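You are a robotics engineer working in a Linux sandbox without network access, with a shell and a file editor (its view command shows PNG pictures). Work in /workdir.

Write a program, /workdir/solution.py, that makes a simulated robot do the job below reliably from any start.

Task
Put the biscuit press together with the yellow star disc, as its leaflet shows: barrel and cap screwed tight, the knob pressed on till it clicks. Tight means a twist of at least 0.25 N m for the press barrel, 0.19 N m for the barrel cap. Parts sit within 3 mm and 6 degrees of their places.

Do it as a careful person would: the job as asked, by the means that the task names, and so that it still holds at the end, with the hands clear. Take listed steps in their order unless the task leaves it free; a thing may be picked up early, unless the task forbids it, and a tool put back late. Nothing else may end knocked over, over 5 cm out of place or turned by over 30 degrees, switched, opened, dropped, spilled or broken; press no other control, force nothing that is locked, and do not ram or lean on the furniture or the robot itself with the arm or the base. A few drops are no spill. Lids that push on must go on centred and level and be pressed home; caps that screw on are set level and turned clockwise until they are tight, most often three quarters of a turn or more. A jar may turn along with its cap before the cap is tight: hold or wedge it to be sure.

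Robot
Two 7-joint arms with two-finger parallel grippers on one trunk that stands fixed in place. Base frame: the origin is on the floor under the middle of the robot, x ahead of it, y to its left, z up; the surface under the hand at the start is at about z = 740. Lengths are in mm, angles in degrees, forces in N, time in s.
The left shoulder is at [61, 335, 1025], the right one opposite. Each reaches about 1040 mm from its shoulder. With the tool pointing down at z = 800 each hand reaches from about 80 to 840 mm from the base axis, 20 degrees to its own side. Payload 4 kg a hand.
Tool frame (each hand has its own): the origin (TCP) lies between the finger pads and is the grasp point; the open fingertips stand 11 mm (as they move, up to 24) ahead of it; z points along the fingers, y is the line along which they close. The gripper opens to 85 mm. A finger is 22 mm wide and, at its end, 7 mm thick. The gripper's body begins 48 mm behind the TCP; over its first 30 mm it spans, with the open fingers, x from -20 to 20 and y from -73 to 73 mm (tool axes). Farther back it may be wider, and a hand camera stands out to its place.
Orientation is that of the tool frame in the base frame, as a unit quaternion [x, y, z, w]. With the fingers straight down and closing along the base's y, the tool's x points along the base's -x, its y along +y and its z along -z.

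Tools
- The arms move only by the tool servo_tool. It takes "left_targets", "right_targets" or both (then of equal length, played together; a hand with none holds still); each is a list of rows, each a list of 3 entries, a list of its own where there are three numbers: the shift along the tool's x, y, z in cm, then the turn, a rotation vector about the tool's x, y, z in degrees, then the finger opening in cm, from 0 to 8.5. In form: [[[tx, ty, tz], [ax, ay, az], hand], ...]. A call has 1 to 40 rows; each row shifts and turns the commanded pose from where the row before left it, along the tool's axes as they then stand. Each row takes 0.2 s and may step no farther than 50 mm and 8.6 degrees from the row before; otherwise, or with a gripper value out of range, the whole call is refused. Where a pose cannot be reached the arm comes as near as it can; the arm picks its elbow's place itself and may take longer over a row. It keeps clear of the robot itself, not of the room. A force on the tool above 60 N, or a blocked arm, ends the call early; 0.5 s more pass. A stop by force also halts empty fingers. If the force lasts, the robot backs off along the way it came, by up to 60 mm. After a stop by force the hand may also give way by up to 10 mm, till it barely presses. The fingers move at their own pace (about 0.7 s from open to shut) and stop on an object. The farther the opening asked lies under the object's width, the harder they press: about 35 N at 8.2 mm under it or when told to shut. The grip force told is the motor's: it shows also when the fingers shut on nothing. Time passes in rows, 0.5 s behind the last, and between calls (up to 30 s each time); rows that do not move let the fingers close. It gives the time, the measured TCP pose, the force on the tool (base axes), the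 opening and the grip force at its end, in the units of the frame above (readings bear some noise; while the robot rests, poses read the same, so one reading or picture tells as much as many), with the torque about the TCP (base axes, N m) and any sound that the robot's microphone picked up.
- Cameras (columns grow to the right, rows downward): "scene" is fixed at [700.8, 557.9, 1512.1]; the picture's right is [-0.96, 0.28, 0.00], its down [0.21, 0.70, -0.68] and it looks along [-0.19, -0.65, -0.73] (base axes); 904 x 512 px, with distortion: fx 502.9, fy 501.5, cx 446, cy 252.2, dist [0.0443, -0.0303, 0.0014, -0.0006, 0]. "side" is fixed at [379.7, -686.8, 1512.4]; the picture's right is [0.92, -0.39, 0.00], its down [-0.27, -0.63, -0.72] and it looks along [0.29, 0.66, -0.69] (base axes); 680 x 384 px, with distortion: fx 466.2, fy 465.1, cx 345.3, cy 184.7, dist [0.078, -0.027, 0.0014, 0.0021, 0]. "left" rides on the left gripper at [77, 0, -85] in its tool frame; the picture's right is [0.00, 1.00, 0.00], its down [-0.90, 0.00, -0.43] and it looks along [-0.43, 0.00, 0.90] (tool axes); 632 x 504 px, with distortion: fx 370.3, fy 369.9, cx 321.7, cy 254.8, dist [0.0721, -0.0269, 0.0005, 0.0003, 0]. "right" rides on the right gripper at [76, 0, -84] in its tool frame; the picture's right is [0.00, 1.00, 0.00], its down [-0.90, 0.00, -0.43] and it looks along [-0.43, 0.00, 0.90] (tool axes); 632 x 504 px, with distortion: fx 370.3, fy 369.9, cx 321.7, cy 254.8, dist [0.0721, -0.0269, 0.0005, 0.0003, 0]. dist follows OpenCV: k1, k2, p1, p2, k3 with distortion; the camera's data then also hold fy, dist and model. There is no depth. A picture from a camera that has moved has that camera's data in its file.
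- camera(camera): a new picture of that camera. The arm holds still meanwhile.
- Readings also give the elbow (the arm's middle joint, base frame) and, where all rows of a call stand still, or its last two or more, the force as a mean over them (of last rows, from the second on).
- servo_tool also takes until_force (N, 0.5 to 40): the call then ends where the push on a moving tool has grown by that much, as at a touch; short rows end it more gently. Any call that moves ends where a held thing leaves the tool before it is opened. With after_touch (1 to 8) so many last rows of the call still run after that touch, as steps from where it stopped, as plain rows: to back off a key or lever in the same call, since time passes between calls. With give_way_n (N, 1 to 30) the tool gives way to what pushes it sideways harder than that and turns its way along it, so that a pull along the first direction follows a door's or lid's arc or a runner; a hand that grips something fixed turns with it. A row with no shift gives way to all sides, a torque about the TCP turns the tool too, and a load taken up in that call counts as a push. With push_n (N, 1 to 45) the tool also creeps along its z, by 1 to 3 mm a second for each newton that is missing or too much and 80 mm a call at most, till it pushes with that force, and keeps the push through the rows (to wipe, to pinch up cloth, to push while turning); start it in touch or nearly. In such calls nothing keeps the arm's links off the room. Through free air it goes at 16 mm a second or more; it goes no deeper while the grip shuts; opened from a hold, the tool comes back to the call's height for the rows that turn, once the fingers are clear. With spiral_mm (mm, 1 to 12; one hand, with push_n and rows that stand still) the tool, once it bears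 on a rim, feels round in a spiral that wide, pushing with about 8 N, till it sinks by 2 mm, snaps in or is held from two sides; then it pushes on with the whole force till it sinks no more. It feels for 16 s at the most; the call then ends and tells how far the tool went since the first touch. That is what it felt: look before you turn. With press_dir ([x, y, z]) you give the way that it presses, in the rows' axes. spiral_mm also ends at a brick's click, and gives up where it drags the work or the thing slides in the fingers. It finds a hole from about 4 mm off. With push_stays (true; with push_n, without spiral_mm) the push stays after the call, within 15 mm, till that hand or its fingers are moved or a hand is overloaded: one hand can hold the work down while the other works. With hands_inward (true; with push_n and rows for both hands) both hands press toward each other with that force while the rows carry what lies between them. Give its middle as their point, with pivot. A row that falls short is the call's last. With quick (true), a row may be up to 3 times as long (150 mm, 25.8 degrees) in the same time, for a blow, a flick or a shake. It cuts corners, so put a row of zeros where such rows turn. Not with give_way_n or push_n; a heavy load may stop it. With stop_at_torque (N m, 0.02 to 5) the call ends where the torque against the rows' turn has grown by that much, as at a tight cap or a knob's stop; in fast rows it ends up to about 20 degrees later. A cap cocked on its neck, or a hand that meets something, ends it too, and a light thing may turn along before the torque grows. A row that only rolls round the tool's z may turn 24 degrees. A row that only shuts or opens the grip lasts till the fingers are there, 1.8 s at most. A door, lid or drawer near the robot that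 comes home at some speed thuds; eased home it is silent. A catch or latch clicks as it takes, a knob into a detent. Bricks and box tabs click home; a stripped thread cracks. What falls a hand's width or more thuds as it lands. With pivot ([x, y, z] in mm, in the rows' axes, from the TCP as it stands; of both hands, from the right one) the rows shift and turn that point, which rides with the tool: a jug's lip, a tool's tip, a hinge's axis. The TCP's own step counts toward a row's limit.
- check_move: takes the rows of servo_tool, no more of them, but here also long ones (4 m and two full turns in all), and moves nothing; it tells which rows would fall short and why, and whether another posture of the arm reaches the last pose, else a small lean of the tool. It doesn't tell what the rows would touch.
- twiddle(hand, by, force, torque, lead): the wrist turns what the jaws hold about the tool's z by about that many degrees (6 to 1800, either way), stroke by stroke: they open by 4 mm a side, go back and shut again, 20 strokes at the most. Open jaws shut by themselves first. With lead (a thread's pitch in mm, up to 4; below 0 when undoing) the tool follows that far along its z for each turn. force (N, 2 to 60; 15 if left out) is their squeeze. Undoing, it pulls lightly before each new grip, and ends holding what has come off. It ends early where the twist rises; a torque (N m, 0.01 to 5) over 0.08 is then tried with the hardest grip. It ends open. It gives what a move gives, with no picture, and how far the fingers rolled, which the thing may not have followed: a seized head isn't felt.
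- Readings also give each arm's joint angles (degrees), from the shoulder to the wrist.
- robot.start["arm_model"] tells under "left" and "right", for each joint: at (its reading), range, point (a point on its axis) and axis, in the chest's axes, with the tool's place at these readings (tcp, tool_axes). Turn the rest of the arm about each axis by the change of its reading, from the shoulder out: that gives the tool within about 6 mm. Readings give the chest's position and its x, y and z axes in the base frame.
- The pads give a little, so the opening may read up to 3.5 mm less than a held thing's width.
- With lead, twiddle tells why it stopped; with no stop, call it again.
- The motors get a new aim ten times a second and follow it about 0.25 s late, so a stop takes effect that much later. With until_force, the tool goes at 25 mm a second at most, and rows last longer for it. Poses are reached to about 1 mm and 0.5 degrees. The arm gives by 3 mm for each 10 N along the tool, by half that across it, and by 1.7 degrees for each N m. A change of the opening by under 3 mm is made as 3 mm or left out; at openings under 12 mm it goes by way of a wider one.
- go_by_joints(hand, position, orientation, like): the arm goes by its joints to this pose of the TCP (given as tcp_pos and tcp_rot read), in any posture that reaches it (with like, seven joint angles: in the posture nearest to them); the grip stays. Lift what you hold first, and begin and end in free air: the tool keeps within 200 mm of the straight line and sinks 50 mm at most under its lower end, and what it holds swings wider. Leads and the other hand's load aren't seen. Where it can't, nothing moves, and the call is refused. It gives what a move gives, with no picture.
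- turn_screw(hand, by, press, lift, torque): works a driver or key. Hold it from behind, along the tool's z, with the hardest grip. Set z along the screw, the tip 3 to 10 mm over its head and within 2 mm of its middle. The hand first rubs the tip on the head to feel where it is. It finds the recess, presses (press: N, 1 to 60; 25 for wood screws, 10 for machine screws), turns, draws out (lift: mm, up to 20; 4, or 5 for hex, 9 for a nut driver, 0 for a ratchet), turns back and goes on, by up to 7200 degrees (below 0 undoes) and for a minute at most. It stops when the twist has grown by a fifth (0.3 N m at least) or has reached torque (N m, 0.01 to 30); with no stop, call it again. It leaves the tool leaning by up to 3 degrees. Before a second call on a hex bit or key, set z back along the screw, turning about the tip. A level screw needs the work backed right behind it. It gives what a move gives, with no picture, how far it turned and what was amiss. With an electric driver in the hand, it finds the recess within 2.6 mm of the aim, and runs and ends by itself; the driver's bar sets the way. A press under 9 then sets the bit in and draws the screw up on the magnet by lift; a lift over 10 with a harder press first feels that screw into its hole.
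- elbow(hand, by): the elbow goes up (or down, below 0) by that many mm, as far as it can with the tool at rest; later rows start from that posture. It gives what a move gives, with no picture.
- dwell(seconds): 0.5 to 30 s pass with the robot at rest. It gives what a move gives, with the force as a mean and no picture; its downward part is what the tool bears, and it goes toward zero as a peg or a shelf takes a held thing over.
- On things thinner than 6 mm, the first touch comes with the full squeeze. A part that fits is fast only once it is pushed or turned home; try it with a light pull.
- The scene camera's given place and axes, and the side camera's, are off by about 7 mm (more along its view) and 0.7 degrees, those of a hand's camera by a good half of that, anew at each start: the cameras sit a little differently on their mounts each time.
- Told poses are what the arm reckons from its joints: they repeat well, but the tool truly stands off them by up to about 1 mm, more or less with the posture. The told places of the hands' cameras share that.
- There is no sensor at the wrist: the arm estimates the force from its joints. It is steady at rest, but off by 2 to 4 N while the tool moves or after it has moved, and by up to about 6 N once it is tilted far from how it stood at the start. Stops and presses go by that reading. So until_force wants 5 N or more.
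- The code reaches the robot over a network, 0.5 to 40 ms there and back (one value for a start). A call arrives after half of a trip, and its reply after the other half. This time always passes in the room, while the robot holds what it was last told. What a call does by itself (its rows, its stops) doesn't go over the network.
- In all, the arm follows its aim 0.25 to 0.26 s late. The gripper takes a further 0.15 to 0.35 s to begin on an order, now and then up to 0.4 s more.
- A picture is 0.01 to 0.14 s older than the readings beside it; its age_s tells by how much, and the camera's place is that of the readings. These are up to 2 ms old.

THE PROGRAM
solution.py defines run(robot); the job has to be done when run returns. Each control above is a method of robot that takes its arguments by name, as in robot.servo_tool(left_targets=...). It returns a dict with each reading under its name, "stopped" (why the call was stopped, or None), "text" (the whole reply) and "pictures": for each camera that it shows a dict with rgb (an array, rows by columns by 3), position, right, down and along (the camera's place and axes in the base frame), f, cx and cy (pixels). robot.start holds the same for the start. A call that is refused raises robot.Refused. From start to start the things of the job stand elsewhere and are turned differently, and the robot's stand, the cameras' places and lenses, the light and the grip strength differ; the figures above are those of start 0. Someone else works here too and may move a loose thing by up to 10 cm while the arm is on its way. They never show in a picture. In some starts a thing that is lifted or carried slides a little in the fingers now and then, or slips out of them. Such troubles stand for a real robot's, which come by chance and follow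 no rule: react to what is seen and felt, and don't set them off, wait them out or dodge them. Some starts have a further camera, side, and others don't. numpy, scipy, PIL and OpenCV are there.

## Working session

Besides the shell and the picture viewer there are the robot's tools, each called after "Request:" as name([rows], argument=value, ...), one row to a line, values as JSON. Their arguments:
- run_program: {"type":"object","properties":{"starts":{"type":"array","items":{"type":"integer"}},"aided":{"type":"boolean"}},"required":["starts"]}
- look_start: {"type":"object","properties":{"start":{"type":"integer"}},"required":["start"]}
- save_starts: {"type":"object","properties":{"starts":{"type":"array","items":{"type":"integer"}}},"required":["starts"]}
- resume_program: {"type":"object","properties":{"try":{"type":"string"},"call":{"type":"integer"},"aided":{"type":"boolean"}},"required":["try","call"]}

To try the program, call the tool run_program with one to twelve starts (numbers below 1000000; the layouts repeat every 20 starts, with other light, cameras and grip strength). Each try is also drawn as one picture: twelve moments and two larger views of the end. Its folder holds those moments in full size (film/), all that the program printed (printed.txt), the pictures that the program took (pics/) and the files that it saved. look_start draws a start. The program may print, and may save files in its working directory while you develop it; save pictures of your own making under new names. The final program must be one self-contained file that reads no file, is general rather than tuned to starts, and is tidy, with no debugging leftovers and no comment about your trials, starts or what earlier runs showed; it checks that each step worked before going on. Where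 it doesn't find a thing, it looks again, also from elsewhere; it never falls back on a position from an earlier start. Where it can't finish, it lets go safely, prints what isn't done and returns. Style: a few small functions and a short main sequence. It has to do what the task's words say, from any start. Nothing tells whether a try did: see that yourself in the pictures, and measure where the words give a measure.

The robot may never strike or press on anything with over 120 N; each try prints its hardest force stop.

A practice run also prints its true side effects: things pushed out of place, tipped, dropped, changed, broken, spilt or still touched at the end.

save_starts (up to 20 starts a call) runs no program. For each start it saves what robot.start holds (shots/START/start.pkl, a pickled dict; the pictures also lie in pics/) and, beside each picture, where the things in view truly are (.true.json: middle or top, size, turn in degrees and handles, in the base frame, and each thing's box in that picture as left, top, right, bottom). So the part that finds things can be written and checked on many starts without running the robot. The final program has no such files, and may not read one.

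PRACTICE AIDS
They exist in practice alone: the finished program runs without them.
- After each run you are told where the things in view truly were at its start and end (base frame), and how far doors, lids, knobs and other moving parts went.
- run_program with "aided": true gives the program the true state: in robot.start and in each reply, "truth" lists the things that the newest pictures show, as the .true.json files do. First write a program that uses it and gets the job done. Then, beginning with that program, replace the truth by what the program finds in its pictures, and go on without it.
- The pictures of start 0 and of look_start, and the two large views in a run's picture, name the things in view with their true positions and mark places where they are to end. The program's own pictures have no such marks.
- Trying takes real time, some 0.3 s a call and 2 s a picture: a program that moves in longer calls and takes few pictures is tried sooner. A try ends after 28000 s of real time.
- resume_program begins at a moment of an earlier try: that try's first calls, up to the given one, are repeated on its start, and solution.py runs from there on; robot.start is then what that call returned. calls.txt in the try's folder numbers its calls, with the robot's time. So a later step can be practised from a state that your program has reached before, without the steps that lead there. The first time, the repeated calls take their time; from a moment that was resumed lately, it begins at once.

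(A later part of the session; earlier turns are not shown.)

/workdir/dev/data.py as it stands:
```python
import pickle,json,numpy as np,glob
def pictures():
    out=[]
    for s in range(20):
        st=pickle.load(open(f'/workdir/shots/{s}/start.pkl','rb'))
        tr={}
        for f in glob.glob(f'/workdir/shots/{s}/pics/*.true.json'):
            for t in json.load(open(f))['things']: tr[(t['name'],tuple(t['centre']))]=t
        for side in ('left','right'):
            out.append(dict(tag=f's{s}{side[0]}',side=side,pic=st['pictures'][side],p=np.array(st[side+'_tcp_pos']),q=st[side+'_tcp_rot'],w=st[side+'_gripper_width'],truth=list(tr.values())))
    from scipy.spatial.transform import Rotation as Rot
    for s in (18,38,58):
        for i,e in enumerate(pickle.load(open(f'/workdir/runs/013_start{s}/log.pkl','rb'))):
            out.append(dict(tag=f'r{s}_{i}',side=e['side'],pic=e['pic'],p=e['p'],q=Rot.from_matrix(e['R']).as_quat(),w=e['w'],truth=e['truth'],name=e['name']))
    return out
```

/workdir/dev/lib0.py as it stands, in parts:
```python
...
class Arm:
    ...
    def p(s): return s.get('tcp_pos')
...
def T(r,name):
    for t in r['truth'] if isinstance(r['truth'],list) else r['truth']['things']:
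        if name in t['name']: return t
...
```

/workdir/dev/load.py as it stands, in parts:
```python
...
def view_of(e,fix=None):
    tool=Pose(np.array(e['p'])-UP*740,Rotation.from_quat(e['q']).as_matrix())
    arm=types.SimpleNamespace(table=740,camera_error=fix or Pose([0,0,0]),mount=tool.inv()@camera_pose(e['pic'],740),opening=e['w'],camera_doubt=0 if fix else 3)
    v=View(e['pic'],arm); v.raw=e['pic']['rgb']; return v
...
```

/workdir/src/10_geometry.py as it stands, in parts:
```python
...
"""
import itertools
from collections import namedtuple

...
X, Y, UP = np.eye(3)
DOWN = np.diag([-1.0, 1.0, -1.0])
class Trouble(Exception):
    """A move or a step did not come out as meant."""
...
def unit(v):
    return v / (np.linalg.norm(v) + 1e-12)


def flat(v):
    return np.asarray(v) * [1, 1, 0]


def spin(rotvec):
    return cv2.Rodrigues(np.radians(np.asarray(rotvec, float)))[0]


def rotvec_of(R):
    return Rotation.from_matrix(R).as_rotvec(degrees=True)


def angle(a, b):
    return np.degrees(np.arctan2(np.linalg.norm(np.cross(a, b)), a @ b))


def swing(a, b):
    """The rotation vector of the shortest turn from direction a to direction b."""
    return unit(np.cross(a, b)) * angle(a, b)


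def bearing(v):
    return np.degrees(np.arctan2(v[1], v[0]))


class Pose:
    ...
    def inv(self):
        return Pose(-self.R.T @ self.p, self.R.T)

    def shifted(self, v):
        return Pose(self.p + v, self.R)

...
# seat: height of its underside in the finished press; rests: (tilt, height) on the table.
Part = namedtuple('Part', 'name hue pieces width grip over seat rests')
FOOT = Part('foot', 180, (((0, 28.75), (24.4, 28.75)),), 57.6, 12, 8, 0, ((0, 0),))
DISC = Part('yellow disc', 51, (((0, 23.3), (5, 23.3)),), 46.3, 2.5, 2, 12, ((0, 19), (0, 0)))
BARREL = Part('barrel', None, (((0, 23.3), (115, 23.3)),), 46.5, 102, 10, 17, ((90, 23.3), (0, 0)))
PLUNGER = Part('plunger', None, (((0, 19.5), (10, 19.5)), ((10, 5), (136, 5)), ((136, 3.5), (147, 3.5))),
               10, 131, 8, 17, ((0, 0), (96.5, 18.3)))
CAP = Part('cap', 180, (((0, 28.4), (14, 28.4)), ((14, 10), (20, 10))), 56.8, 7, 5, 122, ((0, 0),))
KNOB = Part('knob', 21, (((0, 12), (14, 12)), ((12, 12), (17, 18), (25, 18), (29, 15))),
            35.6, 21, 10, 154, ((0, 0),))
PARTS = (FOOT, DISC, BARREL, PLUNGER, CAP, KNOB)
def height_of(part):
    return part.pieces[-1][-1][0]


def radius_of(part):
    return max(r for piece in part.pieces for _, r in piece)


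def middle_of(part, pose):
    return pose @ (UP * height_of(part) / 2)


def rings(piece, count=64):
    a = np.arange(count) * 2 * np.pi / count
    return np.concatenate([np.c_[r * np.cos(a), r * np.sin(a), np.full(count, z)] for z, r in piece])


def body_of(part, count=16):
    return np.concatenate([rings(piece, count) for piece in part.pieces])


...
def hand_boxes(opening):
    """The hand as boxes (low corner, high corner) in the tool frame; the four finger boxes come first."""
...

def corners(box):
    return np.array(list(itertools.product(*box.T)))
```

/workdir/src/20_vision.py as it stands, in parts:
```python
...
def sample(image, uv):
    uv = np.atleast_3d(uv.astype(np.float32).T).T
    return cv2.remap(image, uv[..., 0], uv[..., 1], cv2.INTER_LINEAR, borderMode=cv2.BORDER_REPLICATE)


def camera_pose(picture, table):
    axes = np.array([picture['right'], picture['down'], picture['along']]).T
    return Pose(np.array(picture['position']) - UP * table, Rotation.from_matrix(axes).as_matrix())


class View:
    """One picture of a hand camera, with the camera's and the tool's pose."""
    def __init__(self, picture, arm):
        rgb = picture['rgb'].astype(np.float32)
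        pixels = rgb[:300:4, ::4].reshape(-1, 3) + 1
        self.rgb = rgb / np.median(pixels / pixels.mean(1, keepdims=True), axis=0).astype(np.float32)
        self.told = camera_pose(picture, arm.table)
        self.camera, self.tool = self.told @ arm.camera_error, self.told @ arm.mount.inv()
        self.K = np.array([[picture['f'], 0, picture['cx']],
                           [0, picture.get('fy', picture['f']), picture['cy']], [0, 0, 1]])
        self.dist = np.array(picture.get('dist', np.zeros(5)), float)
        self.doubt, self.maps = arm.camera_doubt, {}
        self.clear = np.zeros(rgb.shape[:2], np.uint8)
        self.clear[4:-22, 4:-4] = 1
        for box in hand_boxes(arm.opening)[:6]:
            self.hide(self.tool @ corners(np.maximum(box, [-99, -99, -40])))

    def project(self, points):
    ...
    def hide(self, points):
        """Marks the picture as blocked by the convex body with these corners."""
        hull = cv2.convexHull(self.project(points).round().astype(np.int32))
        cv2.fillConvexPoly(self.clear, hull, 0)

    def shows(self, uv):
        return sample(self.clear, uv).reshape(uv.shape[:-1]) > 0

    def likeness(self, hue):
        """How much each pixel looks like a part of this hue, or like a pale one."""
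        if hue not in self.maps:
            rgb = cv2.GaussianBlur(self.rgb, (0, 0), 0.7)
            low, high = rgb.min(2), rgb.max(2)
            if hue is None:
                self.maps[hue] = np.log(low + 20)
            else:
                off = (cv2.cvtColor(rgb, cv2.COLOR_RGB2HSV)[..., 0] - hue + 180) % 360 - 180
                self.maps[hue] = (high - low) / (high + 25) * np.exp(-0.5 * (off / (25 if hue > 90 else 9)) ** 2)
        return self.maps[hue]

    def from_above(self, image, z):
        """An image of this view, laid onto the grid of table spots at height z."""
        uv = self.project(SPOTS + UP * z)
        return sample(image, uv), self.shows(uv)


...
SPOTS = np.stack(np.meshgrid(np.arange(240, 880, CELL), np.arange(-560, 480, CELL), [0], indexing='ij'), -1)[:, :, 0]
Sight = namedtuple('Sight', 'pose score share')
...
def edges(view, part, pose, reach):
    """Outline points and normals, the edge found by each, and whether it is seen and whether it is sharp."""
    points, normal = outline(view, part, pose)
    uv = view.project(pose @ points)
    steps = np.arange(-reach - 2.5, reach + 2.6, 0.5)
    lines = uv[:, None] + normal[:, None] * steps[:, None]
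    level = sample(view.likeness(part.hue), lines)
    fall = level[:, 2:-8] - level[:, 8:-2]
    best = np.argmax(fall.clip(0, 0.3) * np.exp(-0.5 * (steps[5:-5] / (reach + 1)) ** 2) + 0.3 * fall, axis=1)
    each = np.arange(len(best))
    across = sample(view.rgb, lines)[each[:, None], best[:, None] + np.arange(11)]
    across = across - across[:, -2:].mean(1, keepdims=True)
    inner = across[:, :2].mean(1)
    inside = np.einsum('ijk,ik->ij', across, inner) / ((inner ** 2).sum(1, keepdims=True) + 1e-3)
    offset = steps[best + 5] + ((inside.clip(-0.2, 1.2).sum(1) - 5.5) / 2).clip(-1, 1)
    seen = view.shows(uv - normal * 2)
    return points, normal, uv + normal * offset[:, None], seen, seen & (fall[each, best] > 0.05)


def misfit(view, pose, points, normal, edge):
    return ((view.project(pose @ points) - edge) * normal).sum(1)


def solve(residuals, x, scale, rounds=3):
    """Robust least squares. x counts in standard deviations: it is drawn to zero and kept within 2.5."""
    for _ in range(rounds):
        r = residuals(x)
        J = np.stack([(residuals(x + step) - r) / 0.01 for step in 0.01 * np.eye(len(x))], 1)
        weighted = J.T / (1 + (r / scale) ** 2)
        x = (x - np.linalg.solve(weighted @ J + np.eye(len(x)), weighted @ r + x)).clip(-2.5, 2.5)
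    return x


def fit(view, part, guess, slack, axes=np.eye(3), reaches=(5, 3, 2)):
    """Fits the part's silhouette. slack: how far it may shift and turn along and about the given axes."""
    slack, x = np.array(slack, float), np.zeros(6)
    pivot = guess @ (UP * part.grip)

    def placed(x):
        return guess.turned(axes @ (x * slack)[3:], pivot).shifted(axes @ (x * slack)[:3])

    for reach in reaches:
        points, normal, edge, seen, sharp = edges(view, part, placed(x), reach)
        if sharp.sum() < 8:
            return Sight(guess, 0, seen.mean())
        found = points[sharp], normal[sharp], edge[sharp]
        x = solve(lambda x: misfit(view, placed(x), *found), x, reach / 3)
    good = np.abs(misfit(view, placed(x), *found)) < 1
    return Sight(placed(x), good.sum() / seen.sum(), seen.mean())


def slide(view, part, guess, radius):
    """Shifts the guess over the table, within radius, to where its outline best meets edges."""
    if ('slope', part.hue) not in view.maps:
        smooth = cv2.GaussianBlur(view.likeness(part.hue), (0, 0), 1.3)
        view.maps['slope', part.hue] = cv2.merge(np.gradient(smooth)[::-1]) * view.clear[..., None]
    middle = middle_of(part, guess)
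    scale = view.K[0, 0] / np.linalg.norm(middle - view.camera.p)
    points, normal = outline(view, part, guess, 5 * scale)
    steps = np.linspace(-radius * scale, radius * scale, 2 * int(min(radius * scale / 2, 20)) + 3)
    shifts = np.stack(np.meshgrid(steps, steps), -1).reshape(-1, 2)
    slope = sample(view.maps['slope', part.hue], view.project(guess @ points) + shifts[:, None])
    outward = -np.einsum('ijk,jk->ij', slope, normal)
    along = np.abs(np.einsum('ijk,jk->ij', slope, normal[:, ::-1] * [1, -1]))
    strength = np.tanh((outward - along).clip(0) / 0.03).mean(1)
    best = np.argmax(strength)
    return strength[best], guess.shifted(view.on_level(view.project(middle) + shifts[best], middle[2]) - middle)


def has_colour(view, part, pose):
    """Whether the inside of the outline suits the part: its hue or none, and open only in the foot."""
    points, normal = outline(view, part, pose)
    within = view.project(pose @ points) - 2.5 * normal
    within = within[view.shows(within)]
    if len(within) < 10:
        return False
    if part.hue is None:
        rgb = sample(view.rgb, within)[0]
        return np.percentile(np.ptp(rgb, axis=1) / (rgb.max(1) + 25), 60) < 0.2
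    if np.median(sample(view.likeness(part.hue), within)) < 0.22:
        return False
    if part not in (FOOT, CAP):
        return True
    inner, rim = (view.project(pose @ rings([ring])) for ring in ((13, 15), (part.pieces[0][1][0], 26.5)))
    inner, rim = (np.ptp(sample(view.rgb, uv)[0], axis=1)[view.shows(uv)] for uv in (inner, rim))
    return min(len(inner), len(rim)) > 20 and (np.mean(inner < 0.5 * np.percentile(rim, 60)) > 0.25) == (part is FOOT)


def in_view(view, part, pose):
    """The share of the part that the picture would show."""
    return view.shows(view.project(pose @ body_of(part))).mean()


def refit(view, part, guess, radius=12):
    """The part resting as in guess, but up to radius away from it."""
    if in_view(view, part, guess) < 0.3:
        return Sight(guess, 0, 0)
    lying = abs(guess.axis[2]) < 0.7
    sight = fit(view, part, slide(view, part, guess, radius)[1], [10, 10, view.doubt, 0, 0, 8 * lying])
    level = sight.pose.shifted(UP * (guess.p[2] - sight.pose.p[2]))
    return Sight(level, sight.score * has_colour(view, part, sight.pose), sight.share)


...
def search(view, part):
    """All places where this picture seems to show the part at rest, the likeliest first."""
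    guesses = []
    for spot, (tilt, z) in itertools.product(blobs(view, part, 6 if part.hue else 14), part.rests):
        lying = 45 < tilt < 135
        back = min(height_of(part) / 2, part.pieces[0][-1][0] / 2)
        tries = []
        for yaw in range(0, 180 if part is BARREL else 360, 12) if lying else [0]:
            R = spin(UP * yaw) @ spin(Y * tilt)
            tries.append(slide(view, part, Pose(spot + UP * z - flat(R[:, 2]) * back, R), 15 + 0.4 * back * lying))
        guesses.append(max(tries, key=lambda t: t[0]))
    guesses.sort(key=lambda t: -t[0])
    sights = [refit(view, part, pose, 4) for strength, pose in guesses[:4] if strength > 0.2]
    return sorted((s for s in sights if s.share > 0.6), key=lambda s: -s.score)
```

View /workdir/dev/m1.png

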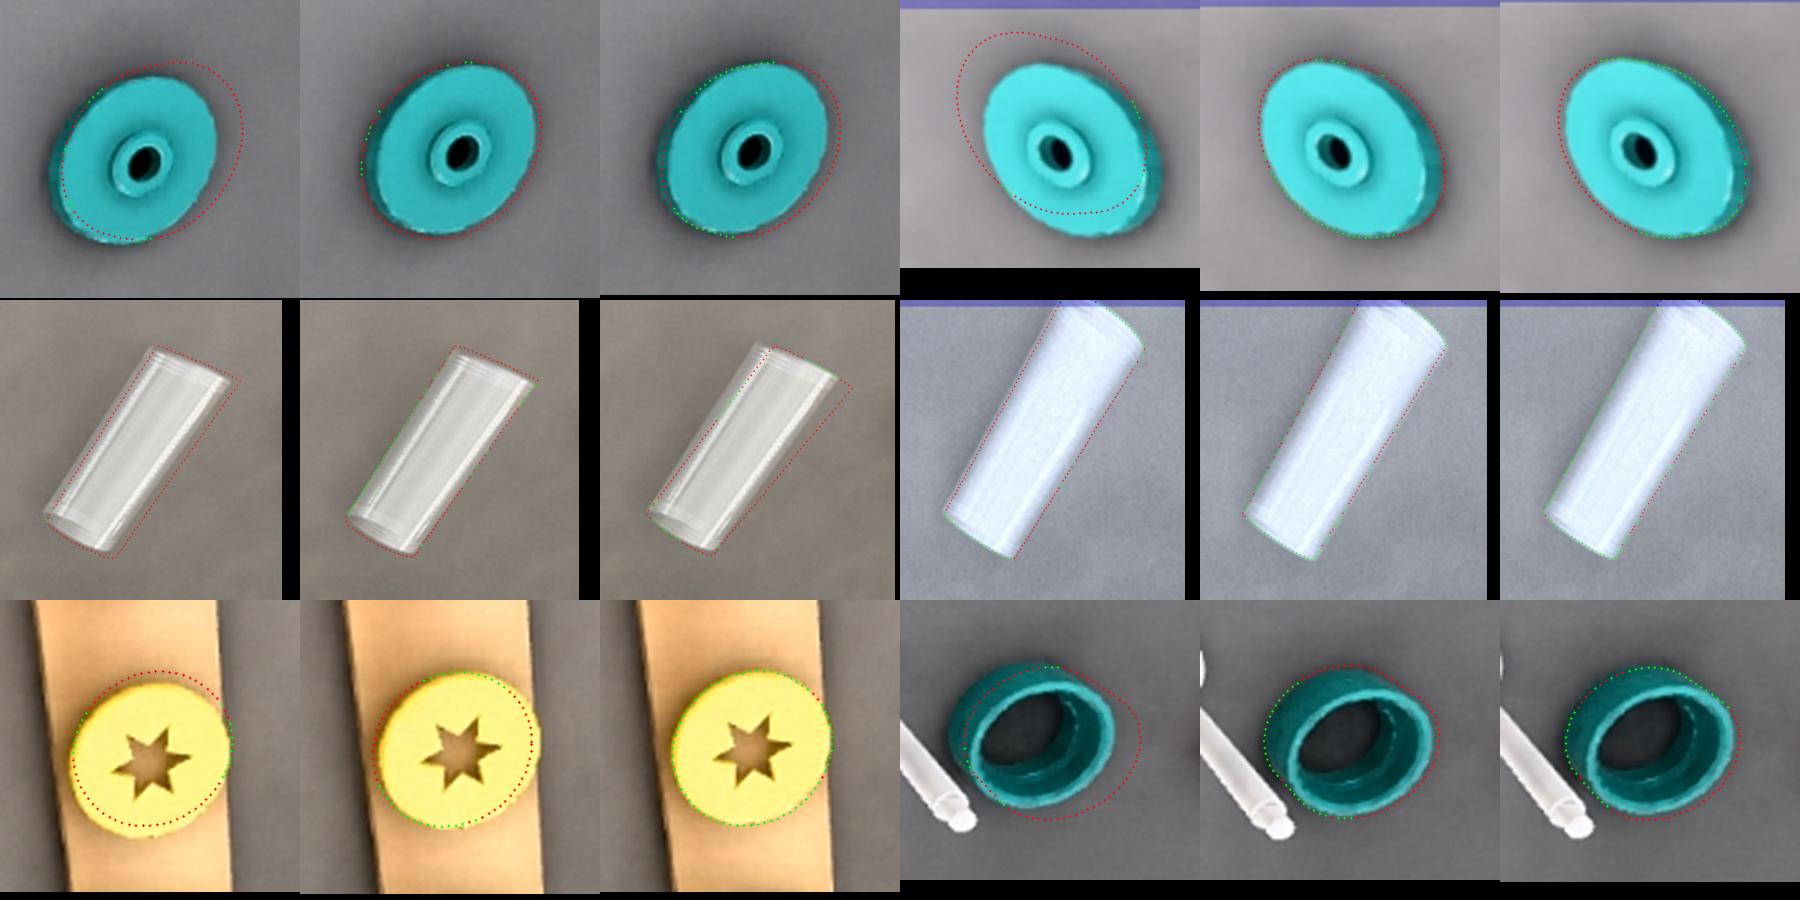

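```bash
cd /workdir; python3 - <<'E'
s=open('src/20_vision.py').read()
s=s.replace('''x counts in standard deviations: it is drawn to zero and kept within 2.5."""''','''x counts in standard deviations and is drawn to zero."""''')
s=s.replace('''        x = (x - np.linalg.solve(weighted @ J + np.eye(len(x)), weighted @ r + x)).clip(-2.5, 2.5)''','''        x = x - np.linalg.solve(weighted @ J + np.eye(len(x)), weighted @ r + x)''')
s=s.replace('''    return Sight(placed(x), good.sum() / seen.sum(), seen.mean())''','''    plausible = np.exp(-0.3 * max(np.abs(x).max() - 2.5, 0) ** 2)
    return Sight(placed(x), plausible * good.sum() / seen.sum(), seen.mean())''')
s=s.replace('''                off = (cv2.cvtColor(rgb, cv2.COLOR_RGB2HSV)[..., 0] - hue + 180) % 360 - 180
                self.maps[hue] = (high - low) / (high + 25) * np.exp(-0.5 * (off / (25 if hue > 90 else 9)) ** 2)''','''                hues = cv2.cvtColor(rgb, cv2.COLOR_RGB2HSV)[..., 0]
                self.maps[hue] = (high - low) / (high + 25) * np.exp(-0.5 * ((hues - hues.clip(*hue)) / 6) ** 2)''')
s=s.replace('''    best = np.argmax(fall.clip(0, 0.3) * np.exp(-0.5 * (steps[5:-5] / (reach + 1)) ** 2) + 0.3 * fall, axis=1)
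''','''    crest = (fall >= cv2.dilate(fall, np.ones((1, 5)))) & (fall > np.maximum(0.05, 0.25 * fall.max(1, keepdims=True)))
    crest[:, [0, -1]] = False
    best = np.argmax(crest * (fall if part.hue else np.arange(fall.shape[1])), axis=1)
''')
s=s.replace("seen, seen & (fall[each, best] > 0.05)","seen, seen & crest.any(1)")
s=s.replace("refit(view, part, pose, 4)","refit(view, part, pose, 8)")
s=s.replace('''    level = sight.pose.shifted(UP * (guess.p[2] - sight.pose.p[2]))
''','''    ray = middle_of(part, sight.pose) - view.camera.p
    level = sight.pose.shifted(ray * (guess.p[2] - sight.pose.p[2]) / ray[2])
''')
open('src/20_vision.py','w').write(s)
s=open('src/10_geometry.py').read()
s=s.replace("Part('foot', 180,","Part('foot', TEAL,").replace("Part('cap', 180,","Part('cap', TEAL,").replace("disc', 51,","disc', YELLOW,").replace("Part('knob', 21,","Part('knob', ORANGE,")
s=s.replace("Part = namedtuple(","TEAL, YELLOW, ORANGE = (160, 200), (47, 66), (12, 26)\nPart = namedtuple(")
open('src/10_geometry.py','w').write(s)
s=open('dev/load.py').read()
s=s.replace("0 if fix else 3","0 if fix else 5")
open('dev/load.py','w').write(s)
E
cd dev && python3 t3.py
```

```text
77.42353844642639
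foot true [0.   0.84 0.85 0.97 0.98 0.98 0.98 1.   1.   1.   1.   1.   1.   1.   1.   1.   1.   1.   1.   1.   1.   1.   1.   1.   1.   1.   1.   1.  ] 
   false [0. 0. 0. 0. 0. 0. 0. 0.]
yellow disc true [0.83 0.85 0.87 0.89 0.92 0.96 0.96 0.97 0.98 0.98 0.98 0.98 0.98 0.98 1.   1.   1.   1.   1.   1.   1.   1.  ] 
   false [0.68 0.69 0.74 0.78 0.86 0.92 0.93 0.98]
barrel true [0.   0.58 0.66 0.76 0.78 0.79 0.88 0.92 0.94 0.96 0.96 0.97 0.98 0.98 0.98 0.99 0.99 0.99 0.99 0.99 1.   1.  ] 
   false [0.53 0.54 0.54 0.58 0.59 0.62 0.72 0.76]
plunger true [0.6  0.78 0.84 0.86 0.87 0.88 0.92 0.92 0.92 0.93 0.94 0.94 0.94 0.95 0.96 0.97 0.99] 
   false [0.68 0.68 0.71 0.71 0.73 0.74 0.76 0.92]
cap true [0.   0.46 0.96 0.97 0.98 0.98 0.98 0.99 0.99 1.   1.   1.   1.   1.   1.   1.   1.   1.   1.   1.   1.   1.   1.   1.   1.  ] 
   false [0.26 0.28 0.3  0.31 0.38 0.48 0.64 0.76]
knob true [0.64 0.95 0.98 0.98 1.   1.   1.   1.   1.   1.   1.   1.   1.   1.   1.   1.   1.   1.   1.   1.   1.   1.   1.   1.  ] 
   false [0.43 0.47 0.5  0.5  0.5  0.51 0.69 0.78]
```

View /workdir/dev/m1.png

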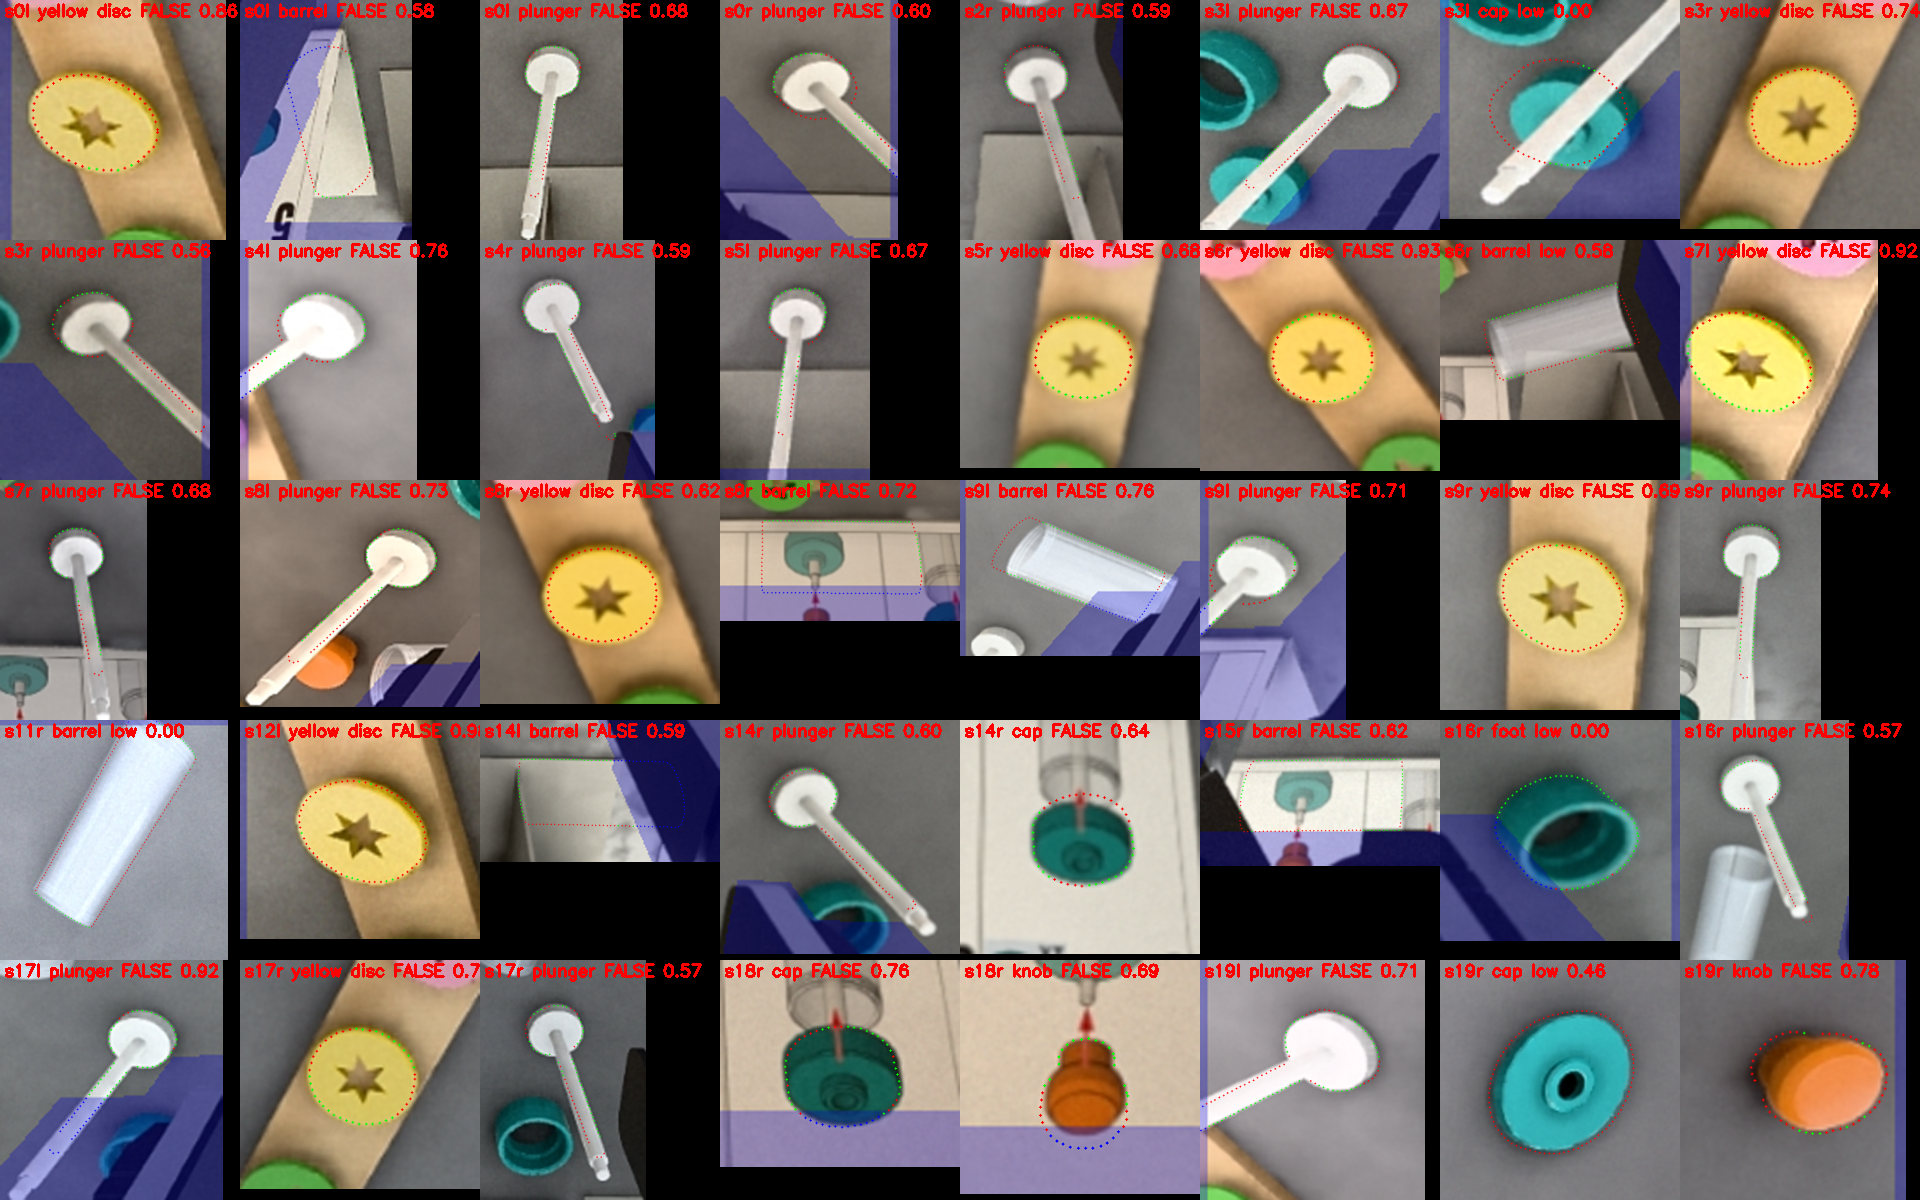

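```bash
cd /workdir; python3 - <<'E'
s=open('src/20_vision.py').read()
s=s.replace('''        self.told = camera_pose(picture, arm.table)
        self.camera, self.tool = self.told @ arm.camera_error, self.told @ arm.mount.inv()
''','''        self.told = camera_pose(picture, arm.table)
        self.camera, self.tool = self.told @ arm.camera_error, self.told @ arm.mount.inv()
''')
s=s.replace('''    def shows(self''','''    def behind(self, things):
        """This view, blocked by the given (part, pose) pairs."""
        view = copy.copy(self)
        view.clear = self.clear.copy()
        for part, pose in things:
            for piece in part.pieces:
                view.hide(pose @ rings([(z, r + 1.5) for z, r in piece], 24))
        return view

    def shows(self''')
s=s.replace("cv2.merge(np.gradient(smooth)[::-1]) * view.clear[..., None]","cv2.merge(np.gradient(smooth)[::-1])")
s=s.replace('''    slope = sample(view.maps['slope', part.hue], view.project(guess @ points) + shifts[:, None])
''','''    uv = view.project(guess @ points) + shifts[:, None]
    slope = sample(view.maps['slope', part.hue], uv) * view.shows(uv)[..., None]
''')
s=s.replace('''    inner, rim = (np.ptp(sample(view.rgb, uv)[0], axis=1)[view.shows(uv)] for uv in (inner, rim))
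''','''    teal = view.likeness(TEAL) * (view.rgb.max(2) + 25)
    inner, rim = (sample(teal, uv)[0][view.shows(uv)] for uv in (inner, rim))
''')
s=s.replace("np.percentile(rim, 60)) > 0.25)","np.percentile(rim, 60)) > 0.2)")
s+='''def camera_error_from(sightings):
    """The offset of a camera from its told place that makes all (view, pose) sightings of the foot agree."""
    found = []
    for view, pose in sightings:
        points, normal, edge, _, sharp = edges(view, FOOT, pose, 2)
        found.append((copy.copy(view), points[sharp], normal[sharp], edge[sharp]))
    middle = np.median([flat(pose.p) for _, pose in sightings], axis=0)

    def unpack(x):
        return Pose(x[:3] * [4, 4, 7], spin(x[3:6] * 0.4)), Pose(middle + [10 * x[6], 10 * x[7], 0])

    def residuals(x):
        error, foot = unpack(x)
        for view, *_ in found:
            view.camera = view.told @ error
        return np.concatenate([misfit(view, foot, *rest) / 4 for view, *rest in found])

    x = solve(residuals, solve(residuals, np.zeros(8), 10), 0.2)
    return *unpack(x), 4 * np.percentile(np.abs(residuals(x)), 85)


'''
open('src/20_vision.py','w').write(s)
s=open('src/10_geometry.py').read()
s=s.replace("import itertools\n","import copy\nimport itertools\n")
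s=s.replace('''def body_of(part, count=16):
    return np.concatenate([rings(piece, count) for piece in part.pieces])
''','''@functools.cache
def body_of(part):
    """Points all over the part, about a centimetre apart."""
    levels = []
    for heights, radii in (np.transpose(piece) for piece in part.pieces):
        for z in np.linspace(heights[0], heights[-1], int(np.ptp(heights) / 12) + 2):
            levels.append((z, np.interp(z, heights, radii)))
    return rings(levels + [(height_of(part), radius_of(part) / 8)], 16)
''')
s=s.replace("import itertools\n","import functools\nimport itertools\n")
s=s.replace('''def corners(box):
    return np.array(list(itertools.product(*box.T)))
''','''def corners(boxes):
    pick = np.array(list(itertools.product((False, True), repeat=3)))
    return np.where(pick, boxes[..., 1:, :], boxes[..., :1, :]).reshape(-1, 3)


def gap(boxes, tool, points):
    """The least distance between boxes that ride on the tool and points in the room."""
    local = (points[np.hypot(*(points - tool.p).T[:2]) < 260] - tool.p) @ tool.R
    out = np.maximum(boxes[:, :1] - local, local - boxes[:, 1:]).clip(0)
    return np.sqrt((out ** 2).sum(2).min(initial=1e4))


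def overreach(boxes, tool):
    """How far the hand stands into the back of the table, where the leaflets lean."""
    x, _, z = (tool @ corners(boxes)).T
    return np.max((x - 0.3 * z - 745)[z < 290], initial=0)


def hand_turn(yaw, lean=0):
    """The tool's orientation: fingers down, leaned about the closing line, then turned about the vertical."""
    return spin(UP * yaw) @ spin(Y * lean) @ DOWN
''')
open('src/10_geometry.py','w').write(s)
E
cat > src/30_arm.py <<'E'
# ---------------------------------------------------------------- one arm

class Arm:
    WRIST, NEAREST, FARTHEST = 309.5, 335, 712

    def __init__(self, robot, side):
        self.robot, self.side, self.reply = robot, side, robot.start
        self.sign = 1 if side == 'left' else -1
        self.table, self.asked = 740.0, 85.0
        self.shoulder = np.array([61, 335 * self.sign, 1025 - self.table])
        self.mount = self.pose.inv() @ camera_pose(robot.start['pictures'][side], self.table)
        self.camera_error, self.camera_doubt = Pose([0, 0, 0]), 7
        self.part = self.hold = None

    def read(self, name):
        return np.array(self.reply[f'{self.side}_{name}'], float)

    @property
    def pose(self):
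        return Pose(self.read('tcp_pos') - UP * self.table, Rotation.from_quat(self.read('tcp_rot')).as_matrix())

    @property
    def opening(self):
        return float(self.read('gripper_width'))

    def grips(self, width):
        return width - 4 < self.opening < width + 3

    def boxes(self, opening=None):
        """The hand, with what it holds."""
        boxes = hand_boxes(self.asked if opening is None else opening)
        if not self.part:
            return boxes
        held = self.hold @ body_of(self.part)
        return np.concatenate([hand_boxes(self.part.width), [[held.min(0), held.max(0)]]])

    def look(self):
        return View(self.robot.camera(camera=self.side)['pictures'][self.side], self)

    def stretch(self, tool):
        return tool.p - self.WRIST * tool.axis - self.shoulder

    def roll(self, tool):
        """The wrist's roll: 0 with the camera toward the shoulder, growing the way that the wrist has room."""
        upright = spin(swing(tool.axis, -UP)) @ tool.R
        return (self.sign * (bearing(-upright[:, 0]) - bearing(tool.p - self.shoulder)) + 35) % 360 - 35

    def reaches(self, tool):
        return self.NEAREST < np.linalg.norm(self.stretch(tool)) < self.FARTHEST and 20 < self.roll(tool) < 300

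    def drawn_in(self, tool):
        """The pose, pulled level toward the shoulder as far as the arm's length demands."""
        out = self.stretch(tool)
        over = np.linalg.norm(flat(out)) - np.sqrt((self.FARTHEST + 10) ** 2 - out[2] ** 2)
        return tool.shifted(-unit(flat(out)) * max(over, 0))

    def between(self, start, goal, step, turn):
        """Poses from after start up to goal, turning the way round that the wrist can follow."""
        ends = []
        for tool in (start, goal):
            yaw = bearing(tool.p - self.shoulder) + self.sign * self.roll(tool)
            ends.append(np.r_[tool.p, yaw, rotvec_of(spin(-UP * yaw) @ tool.R @ DOWN)])
        change = ends[1] - ends[0]
        count = int(max(np.linalg.norm(change[:3]) / step, np.linalg.norm(change[3:]) / turn)) + 1
        way = [ends[0] + change * i / count for i in range(1, count)]
        return [self.drawn_in(Pose(x[:3], spin(UP * x[3]) @ spin(x[4:]) @ DOWN)) for x in way] + [goal]

    def rows(self, goals, step=38, turn=7.5, longest=(48, 8.4)):
        rows, last = [], self.pose
        for goal in goals:
            for pose in self.between(last, goal, step, turn):
                change, last = last.inv() @ pose, pose
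                shift, rotvec = change.p, rotvec_of(change.R)
                count = int(max(np.linalg.norm(shift) / longest[0], np.linalg.norm(rotvec) / longest[1])) + 1
                for i in range(count):
                    rows.append([list(spin(rotvec * i / count).T @ shift / count / 10), list(rotvec / count), self.asked / 10])
            rows.append([[0, 0, 0], [0, 0, 0], self.asked / 10])
        return rows

    def can(self, goals):
        rows = self.rows(goals, 140, 28, (999, 99))[:40]
        return 'every row is in reach' in self.robot.check_move(**{self.side + '_targets': rows})['text']

    def send(self, rows, **stops):
        """Plays the rows; tells whether they were stopped."""
        for i in range(0, len(rows), 40):
            self.reply = self.robot.servo_tool(**{self.side + '_targets': rows[i:i + 40]}, **stops)
            if self.part and not self.grips(self.part.width):
                raise Trouble(f'the {self.part.name} slipped out of the fingers')
            if self.reply['stopped']:
                return True
        return False

    def miss(self, goal):
        """How far the tool stands from the goal; a degree counts as 1.5 mm."""
        error = goal.inv() @ self.pose
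        return max(np.linalg.norm(error.p), 1.5 * np.linalg.norm(rotvec_of(error.R)))

    def move(self, *goals, within=6, **stops):
        """Goes through the goals and trims the last one till the tool is within that many mm."""
        for _ in range(3):
            if self.send(self.rows(goals), **stops):
                raise Trouble(f'the {self.side} arm was stopped: {self.reply["stopped"]}')
            goals = goals[-1:]
            if self.miss(goals[0]) > 25 or self.miss(goals[0]) < within:
                break
        if self.miss(goals[0]) > 8:
            raise Trouble(f'the {self.side} arm fell short')

    def rise(self, by):
        self.send(self.rows([self.drawn_in(self.pose.shifted(UP * by))], step=20))

    def touch(self, depth, force=6):
        """Lowers the tool till it meets something; tells whether it did."""
        return self.send(self.rows([self.pose.shifted(-UP * depth)], step=max(1.5, depth / 38)), until_force=force)

    def fingers(self, opening):
        self.asked = float(np.clip(opening, 0, 85))
        self.send([[[0, 0, 0], [0, 0, 0], self.asked / 10]])
        self.send([[[0, 0, 0], [0, 0, 0], self.asked / 10]])

    def let_go(self, opening):
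        self.part = self.hold = None
        self.fingers(opening)

    def parking(self):
        return Pose([330, 410 * self.sign, 270], hand_turn(120 * self.sign))


E
cat > src/40_table.py <<'E'
# ---------------------------------------------------------------- the table: what is where, and the ways over it

LOOKOUTS = ((630, -240), (630, 130), (480, -60), (740, -60), (540, -400), (480, 240), (740, -330), (740, 260), (340, 0))
SURE = 0.68


class Table:
    def __init__(self, robot):
        self.arms = [Arm(robot, 'left'), Arm(robot, 'right')]
        self.places, self.hints, self.fitted = {}, [], []
        self.clutter = np.zeros((0, 3))
        self.holder = None

    def other(self, arm):
        return self.arms[arm is self.arms[0]]

    def missing(self):
        elsewhere = [*self.places, *self.fitted, *(arm.part for arm in self.arms)]
        return [part for part in PARTS if part not in elsewhere]

    def lose(self, part, near):
        self.places.pop(part, None)
        self.hints.append(flat(near))

    def seat(self, part):
        return self.places[FOOT].shifted(UP * part.seat)

    def things(self, but=()):
        """(part, pose) of all parts on the table, the fitted ones included."""
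        things = list(self.places.items()) + [(part, self.seat(part)) for part in self.fitted if FOOT in self.places]
        return [thing for thing in things if thing[0] not in but]

    def model(self, part):
        """What to look for: once the cap is on, it shows together with the foot."""
        if part is FOOT and CAP in self.fitted:
            return FOOT._replace(name='press', pieces=FOOT.pieces + (tuple((z + CAP.seat, r) for z, r in CAP.pieces[0]),))
        return part

    def obstacles(self, arm, but=()):
        other = self.other(arm)
        hand = np.concatenate([np.linspace(corners(box)[:4], corners(box)[4:], 6).reshape(-1, 3) for box in other.boxes()])
        return np.concatenate([self.clutter, other.pose @ hand] + [pose @ body_of(part) for part, pose in self.things(but)])

    def unblocked(self, view, arm, part, pose):
        """The view without what stands between the camera and this part."""
        def distance(thing):
            return np.linalg.norm(middle_of(*thing) - view.camera.p)

        others = self.things([part] + self.fitted * (part is FOOT))
        held = [(arm.part, view.tool @ arm.hold)] if arm.part else []
        return view.behind(held + [thing for thing in others if distance(thing) < distance((part, pose))])

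    def look(self, arm):
        """Takes a picture, brings the places of the parts in it up to date and drops those that are gone."""
        view = arm.look()
        for part, pose in list(self.places.items()):
            model, part_view = self.model(part), self.unblocked(view, arm, part, pose)
            if in_view(part_view, model, pose) < 0.7 or np.linalg.norm(pose.p - view.camera.p) > 450:
                continue
            sight = refit(part_view, model, pose, 15 + view.doubt)
            if sight.score < 0.5:
                sights = [s for s in search(part_view, model) if np.linalg.norm(s.pose.p - pose.p) < 190]
                sight = sights[0] if sights and sights[0].score > 0.85 else sight
            if sight.score > 0.6:
                self.places[part] = sight.pose
            elif sight.score < 0.3:
                self.lose(part, pose.p)
        return view

    def see(self, arm, view, part, least=0.6):
        """The exact pose of a part that should be in this view."""
        if self.missing():
            raise Trouble(f'the {self.missing()[0].name} is no longer where it was')
        pose = self.places[part]
        sight = refit(self.unblocked(view, arm, part, pose), self.model(part), pose, 8 + 2 * view.doubt)
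        if sight.score < least or sight.share < 0.3:
            self.lose(part, pose.p)
            raise Trouble(f'the {part.name} is not seen where it was')
        self.places[part] = sight.pose
        return sight.pose

    def route(self, arm, goal, opening=None):
        """Up, over and down to the goal, no higher than the things on the way demand."""
        start, points, boxes = arm.pose, self.obstacles(arm), arm.boxes(opening)
        floor = max([190 if part in (FOOT, PLUNGER, BARREL) else 60 for part in self.missing()], default=0)
        allowed = max(overreach(boxes, start), overreach(boxes, goal)) + 5
        for z in range(50, 400, 25):
            ends = [arm.drawn_in(tool.shifted(UP * max(z - tool.p[2], 0))) for tool in (start, goal)]
            if all(gap(boxes, tool, points) > 22 and (tool @ corners(boxes))[:, 2].min() > floor + 25
                   and overreach(boxes, tool) < allowed for tool in ends[:1] + arm.between(*ends, 25, 12)):
                break
        return [tool for tool, end in zip(ends, (start, goal)) if tool.p[2] > end.p[2] + 1] + [goal]

    def park(self, arm):
        if arm.miss(arm.parking()) > 30:
            arm.move(*self.route(arm, arm.parking()), within=25)

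    def go(self, arm, goal, opening=None):
        if self.other(arm) is not self.holder:
            self.park(self.other(arm))
        way = self.route(arm, goal, max(arm.asked, opening or 0))
        if opening is not None:
            arm.asked = opening
        arm.move(*way)

    def effort(self, arm, tool):
        """A rough price for taking this pose: travel, lean and a strained arm count."""
        stretch = np.linalg.norm(arm.stretch(tool))
        return (np.linalg.norm(tool.p - arm.pose.p) / 60 + abs(arm.roll(tool) - arm.roll(arm.pose)) / 60
                + abs(arm.roll(tool) - 150) / 40 + angle(tool.axis, -UP) / 3 + max(stretch - 660, 400 - stretch, 0) / 10)

    def choose(self, options, what):
        """The cheapest of the (price, arm, poses, ...) options whose poses the arm can really go through."""
        for price, arm, poses, *rest in sorted(options, key=lambda option: option[0])[:12]:
            if arm.can(self.route(arm, poses[0]) + list(poses[1:])):
                return arm, poses, *rest
        raise Trouble(f'no way to {what}')

    def look_over(self, spot, earlier):
        """Looks at a spot from high up, from another side than the earlier views."""
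        options = []
        for arm, yaw, lean in itertools.product(self.arms, range(0, 360, 20), (0, 15, -15, 30, -30)):
            R = hand_turn(yaw, lean)
            camera = np.r_[spot[:2], 0] - R @ unit(np.array([-0.28, 0, 1])) * 400
            tool = Pose(camera - R @ arm.mount.p, R)
            if arm.reaches(tool) and tool.p[2] > 240 and not overreach(arm.boxes(), tool):
                same = sum(max(150 - np.linalg.norm(camera - view.camera.p), 0) for view in earlier)
                options.append((self.effort(arm, tool) + same / 5 + 40 * bool(arm.part), arm, [tool]))
        arm, (tool,) = self.choose(options, 'look over the table')
        self.go(arm, tool, None if arm.part else 85)
        view = self.look(arm)
        return view.behind([(arm.part, view.tool @ arm.hold)] if arm.part else [])

    def survey(self, views=()):
        """Looks for the missing parts till each shows at the same place in two pictures."""
        views, guesses = list(views), {part: [] for part in PARTS}
        spots = itertools.cycle(LOOKOUTS)
        for turn in range(24):
            unsure = [self.weigh(part, guesses[part], views) for part in self.missing()]
            if not self.missing():
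                self.hints.clear()
                return self.note_clutter(views)
            unsure = [spot for spot in unsure if spot is not None and turn >= 2 and turn % 3]
            spot = self.hints.pop() if self.hints else unsure[0] if unsure else next(spots)
            views.append(self.look_over(np.clip(spot[:2], (330, -450), (760, 350)), views))
        raise Trouble(f'the {self.missing()[0].name} is nowhere to be seen')

    def weigh(self, part, guesses, views):
        """Tests all guesses for a part in all views. Places the part, or gives the spot worth another look."""
        model = self.model(part)
        for view in views:
            if ('searched', part) not in view.maps:
                view.maps['searched', part] = True
                guesses += [(s.pose, {}) for s in search(view, model) if s.score > 0.55 and not any(
                    np.linalg.norm(flat(middle_of(part, s.pose) - middle_of(*thing))) < 25 for thing in self.things())]
        for (pose, sights), view in itertools.product(guesses, views):
            if view not in sights:
                sights[view] = refit(view, model, pose, 12 + 2 * view.doubt)
        support = [sum(s.share * (s.score - 0.5) for s in sights.values() if s.share > 0.6) for _, sights in guesses]
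        if max(support, default=0) <= 0:
            return None
        pose, sights = guesses[np.argmax(support)]
        good = [s for s in sights.values() if s.share > 0.6 and s.score > SURE]
        if len(good) > 1:
            self.places[part] = max(good, key=lambda s: s.score * s.share).pose
            return None
        return middle_of(part, pose)

    def note_clutter(self, views):
        """Keeps the spots where something coloured lies that is no part of the press."""
        if len(self.clutter) or not views:
            return
        votes = np.zeros(SPOTS.shape[:2])
        for view in views:
            chroma, shown = view.from_above(np.ptp(view.rgb, axis=2) / (view.rgb.max(2) + 25), 15)
            votes += np.where(chroma > 0.17, 1, -0.9) * shown
        spots = SPOTS[::2, ::2][cv2.morphologyEx(np.uint8(votes > 0), cv2.MORPH_OPEN, np.ones((3, 3)))[::2, ::2] > 0]
        for part, pose in self.things():
            body = pose @ body_of(part)
            spots = spots[np.linalg.norm(spots[:, None] - flat(body), axis=2).min(1) > (4 if part is DISC else 22)]
        self.clutter = spots + UP * 22 * (spots[:, :1] < 760) if len(spots) else spots


E
```

```text
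(no output)
```

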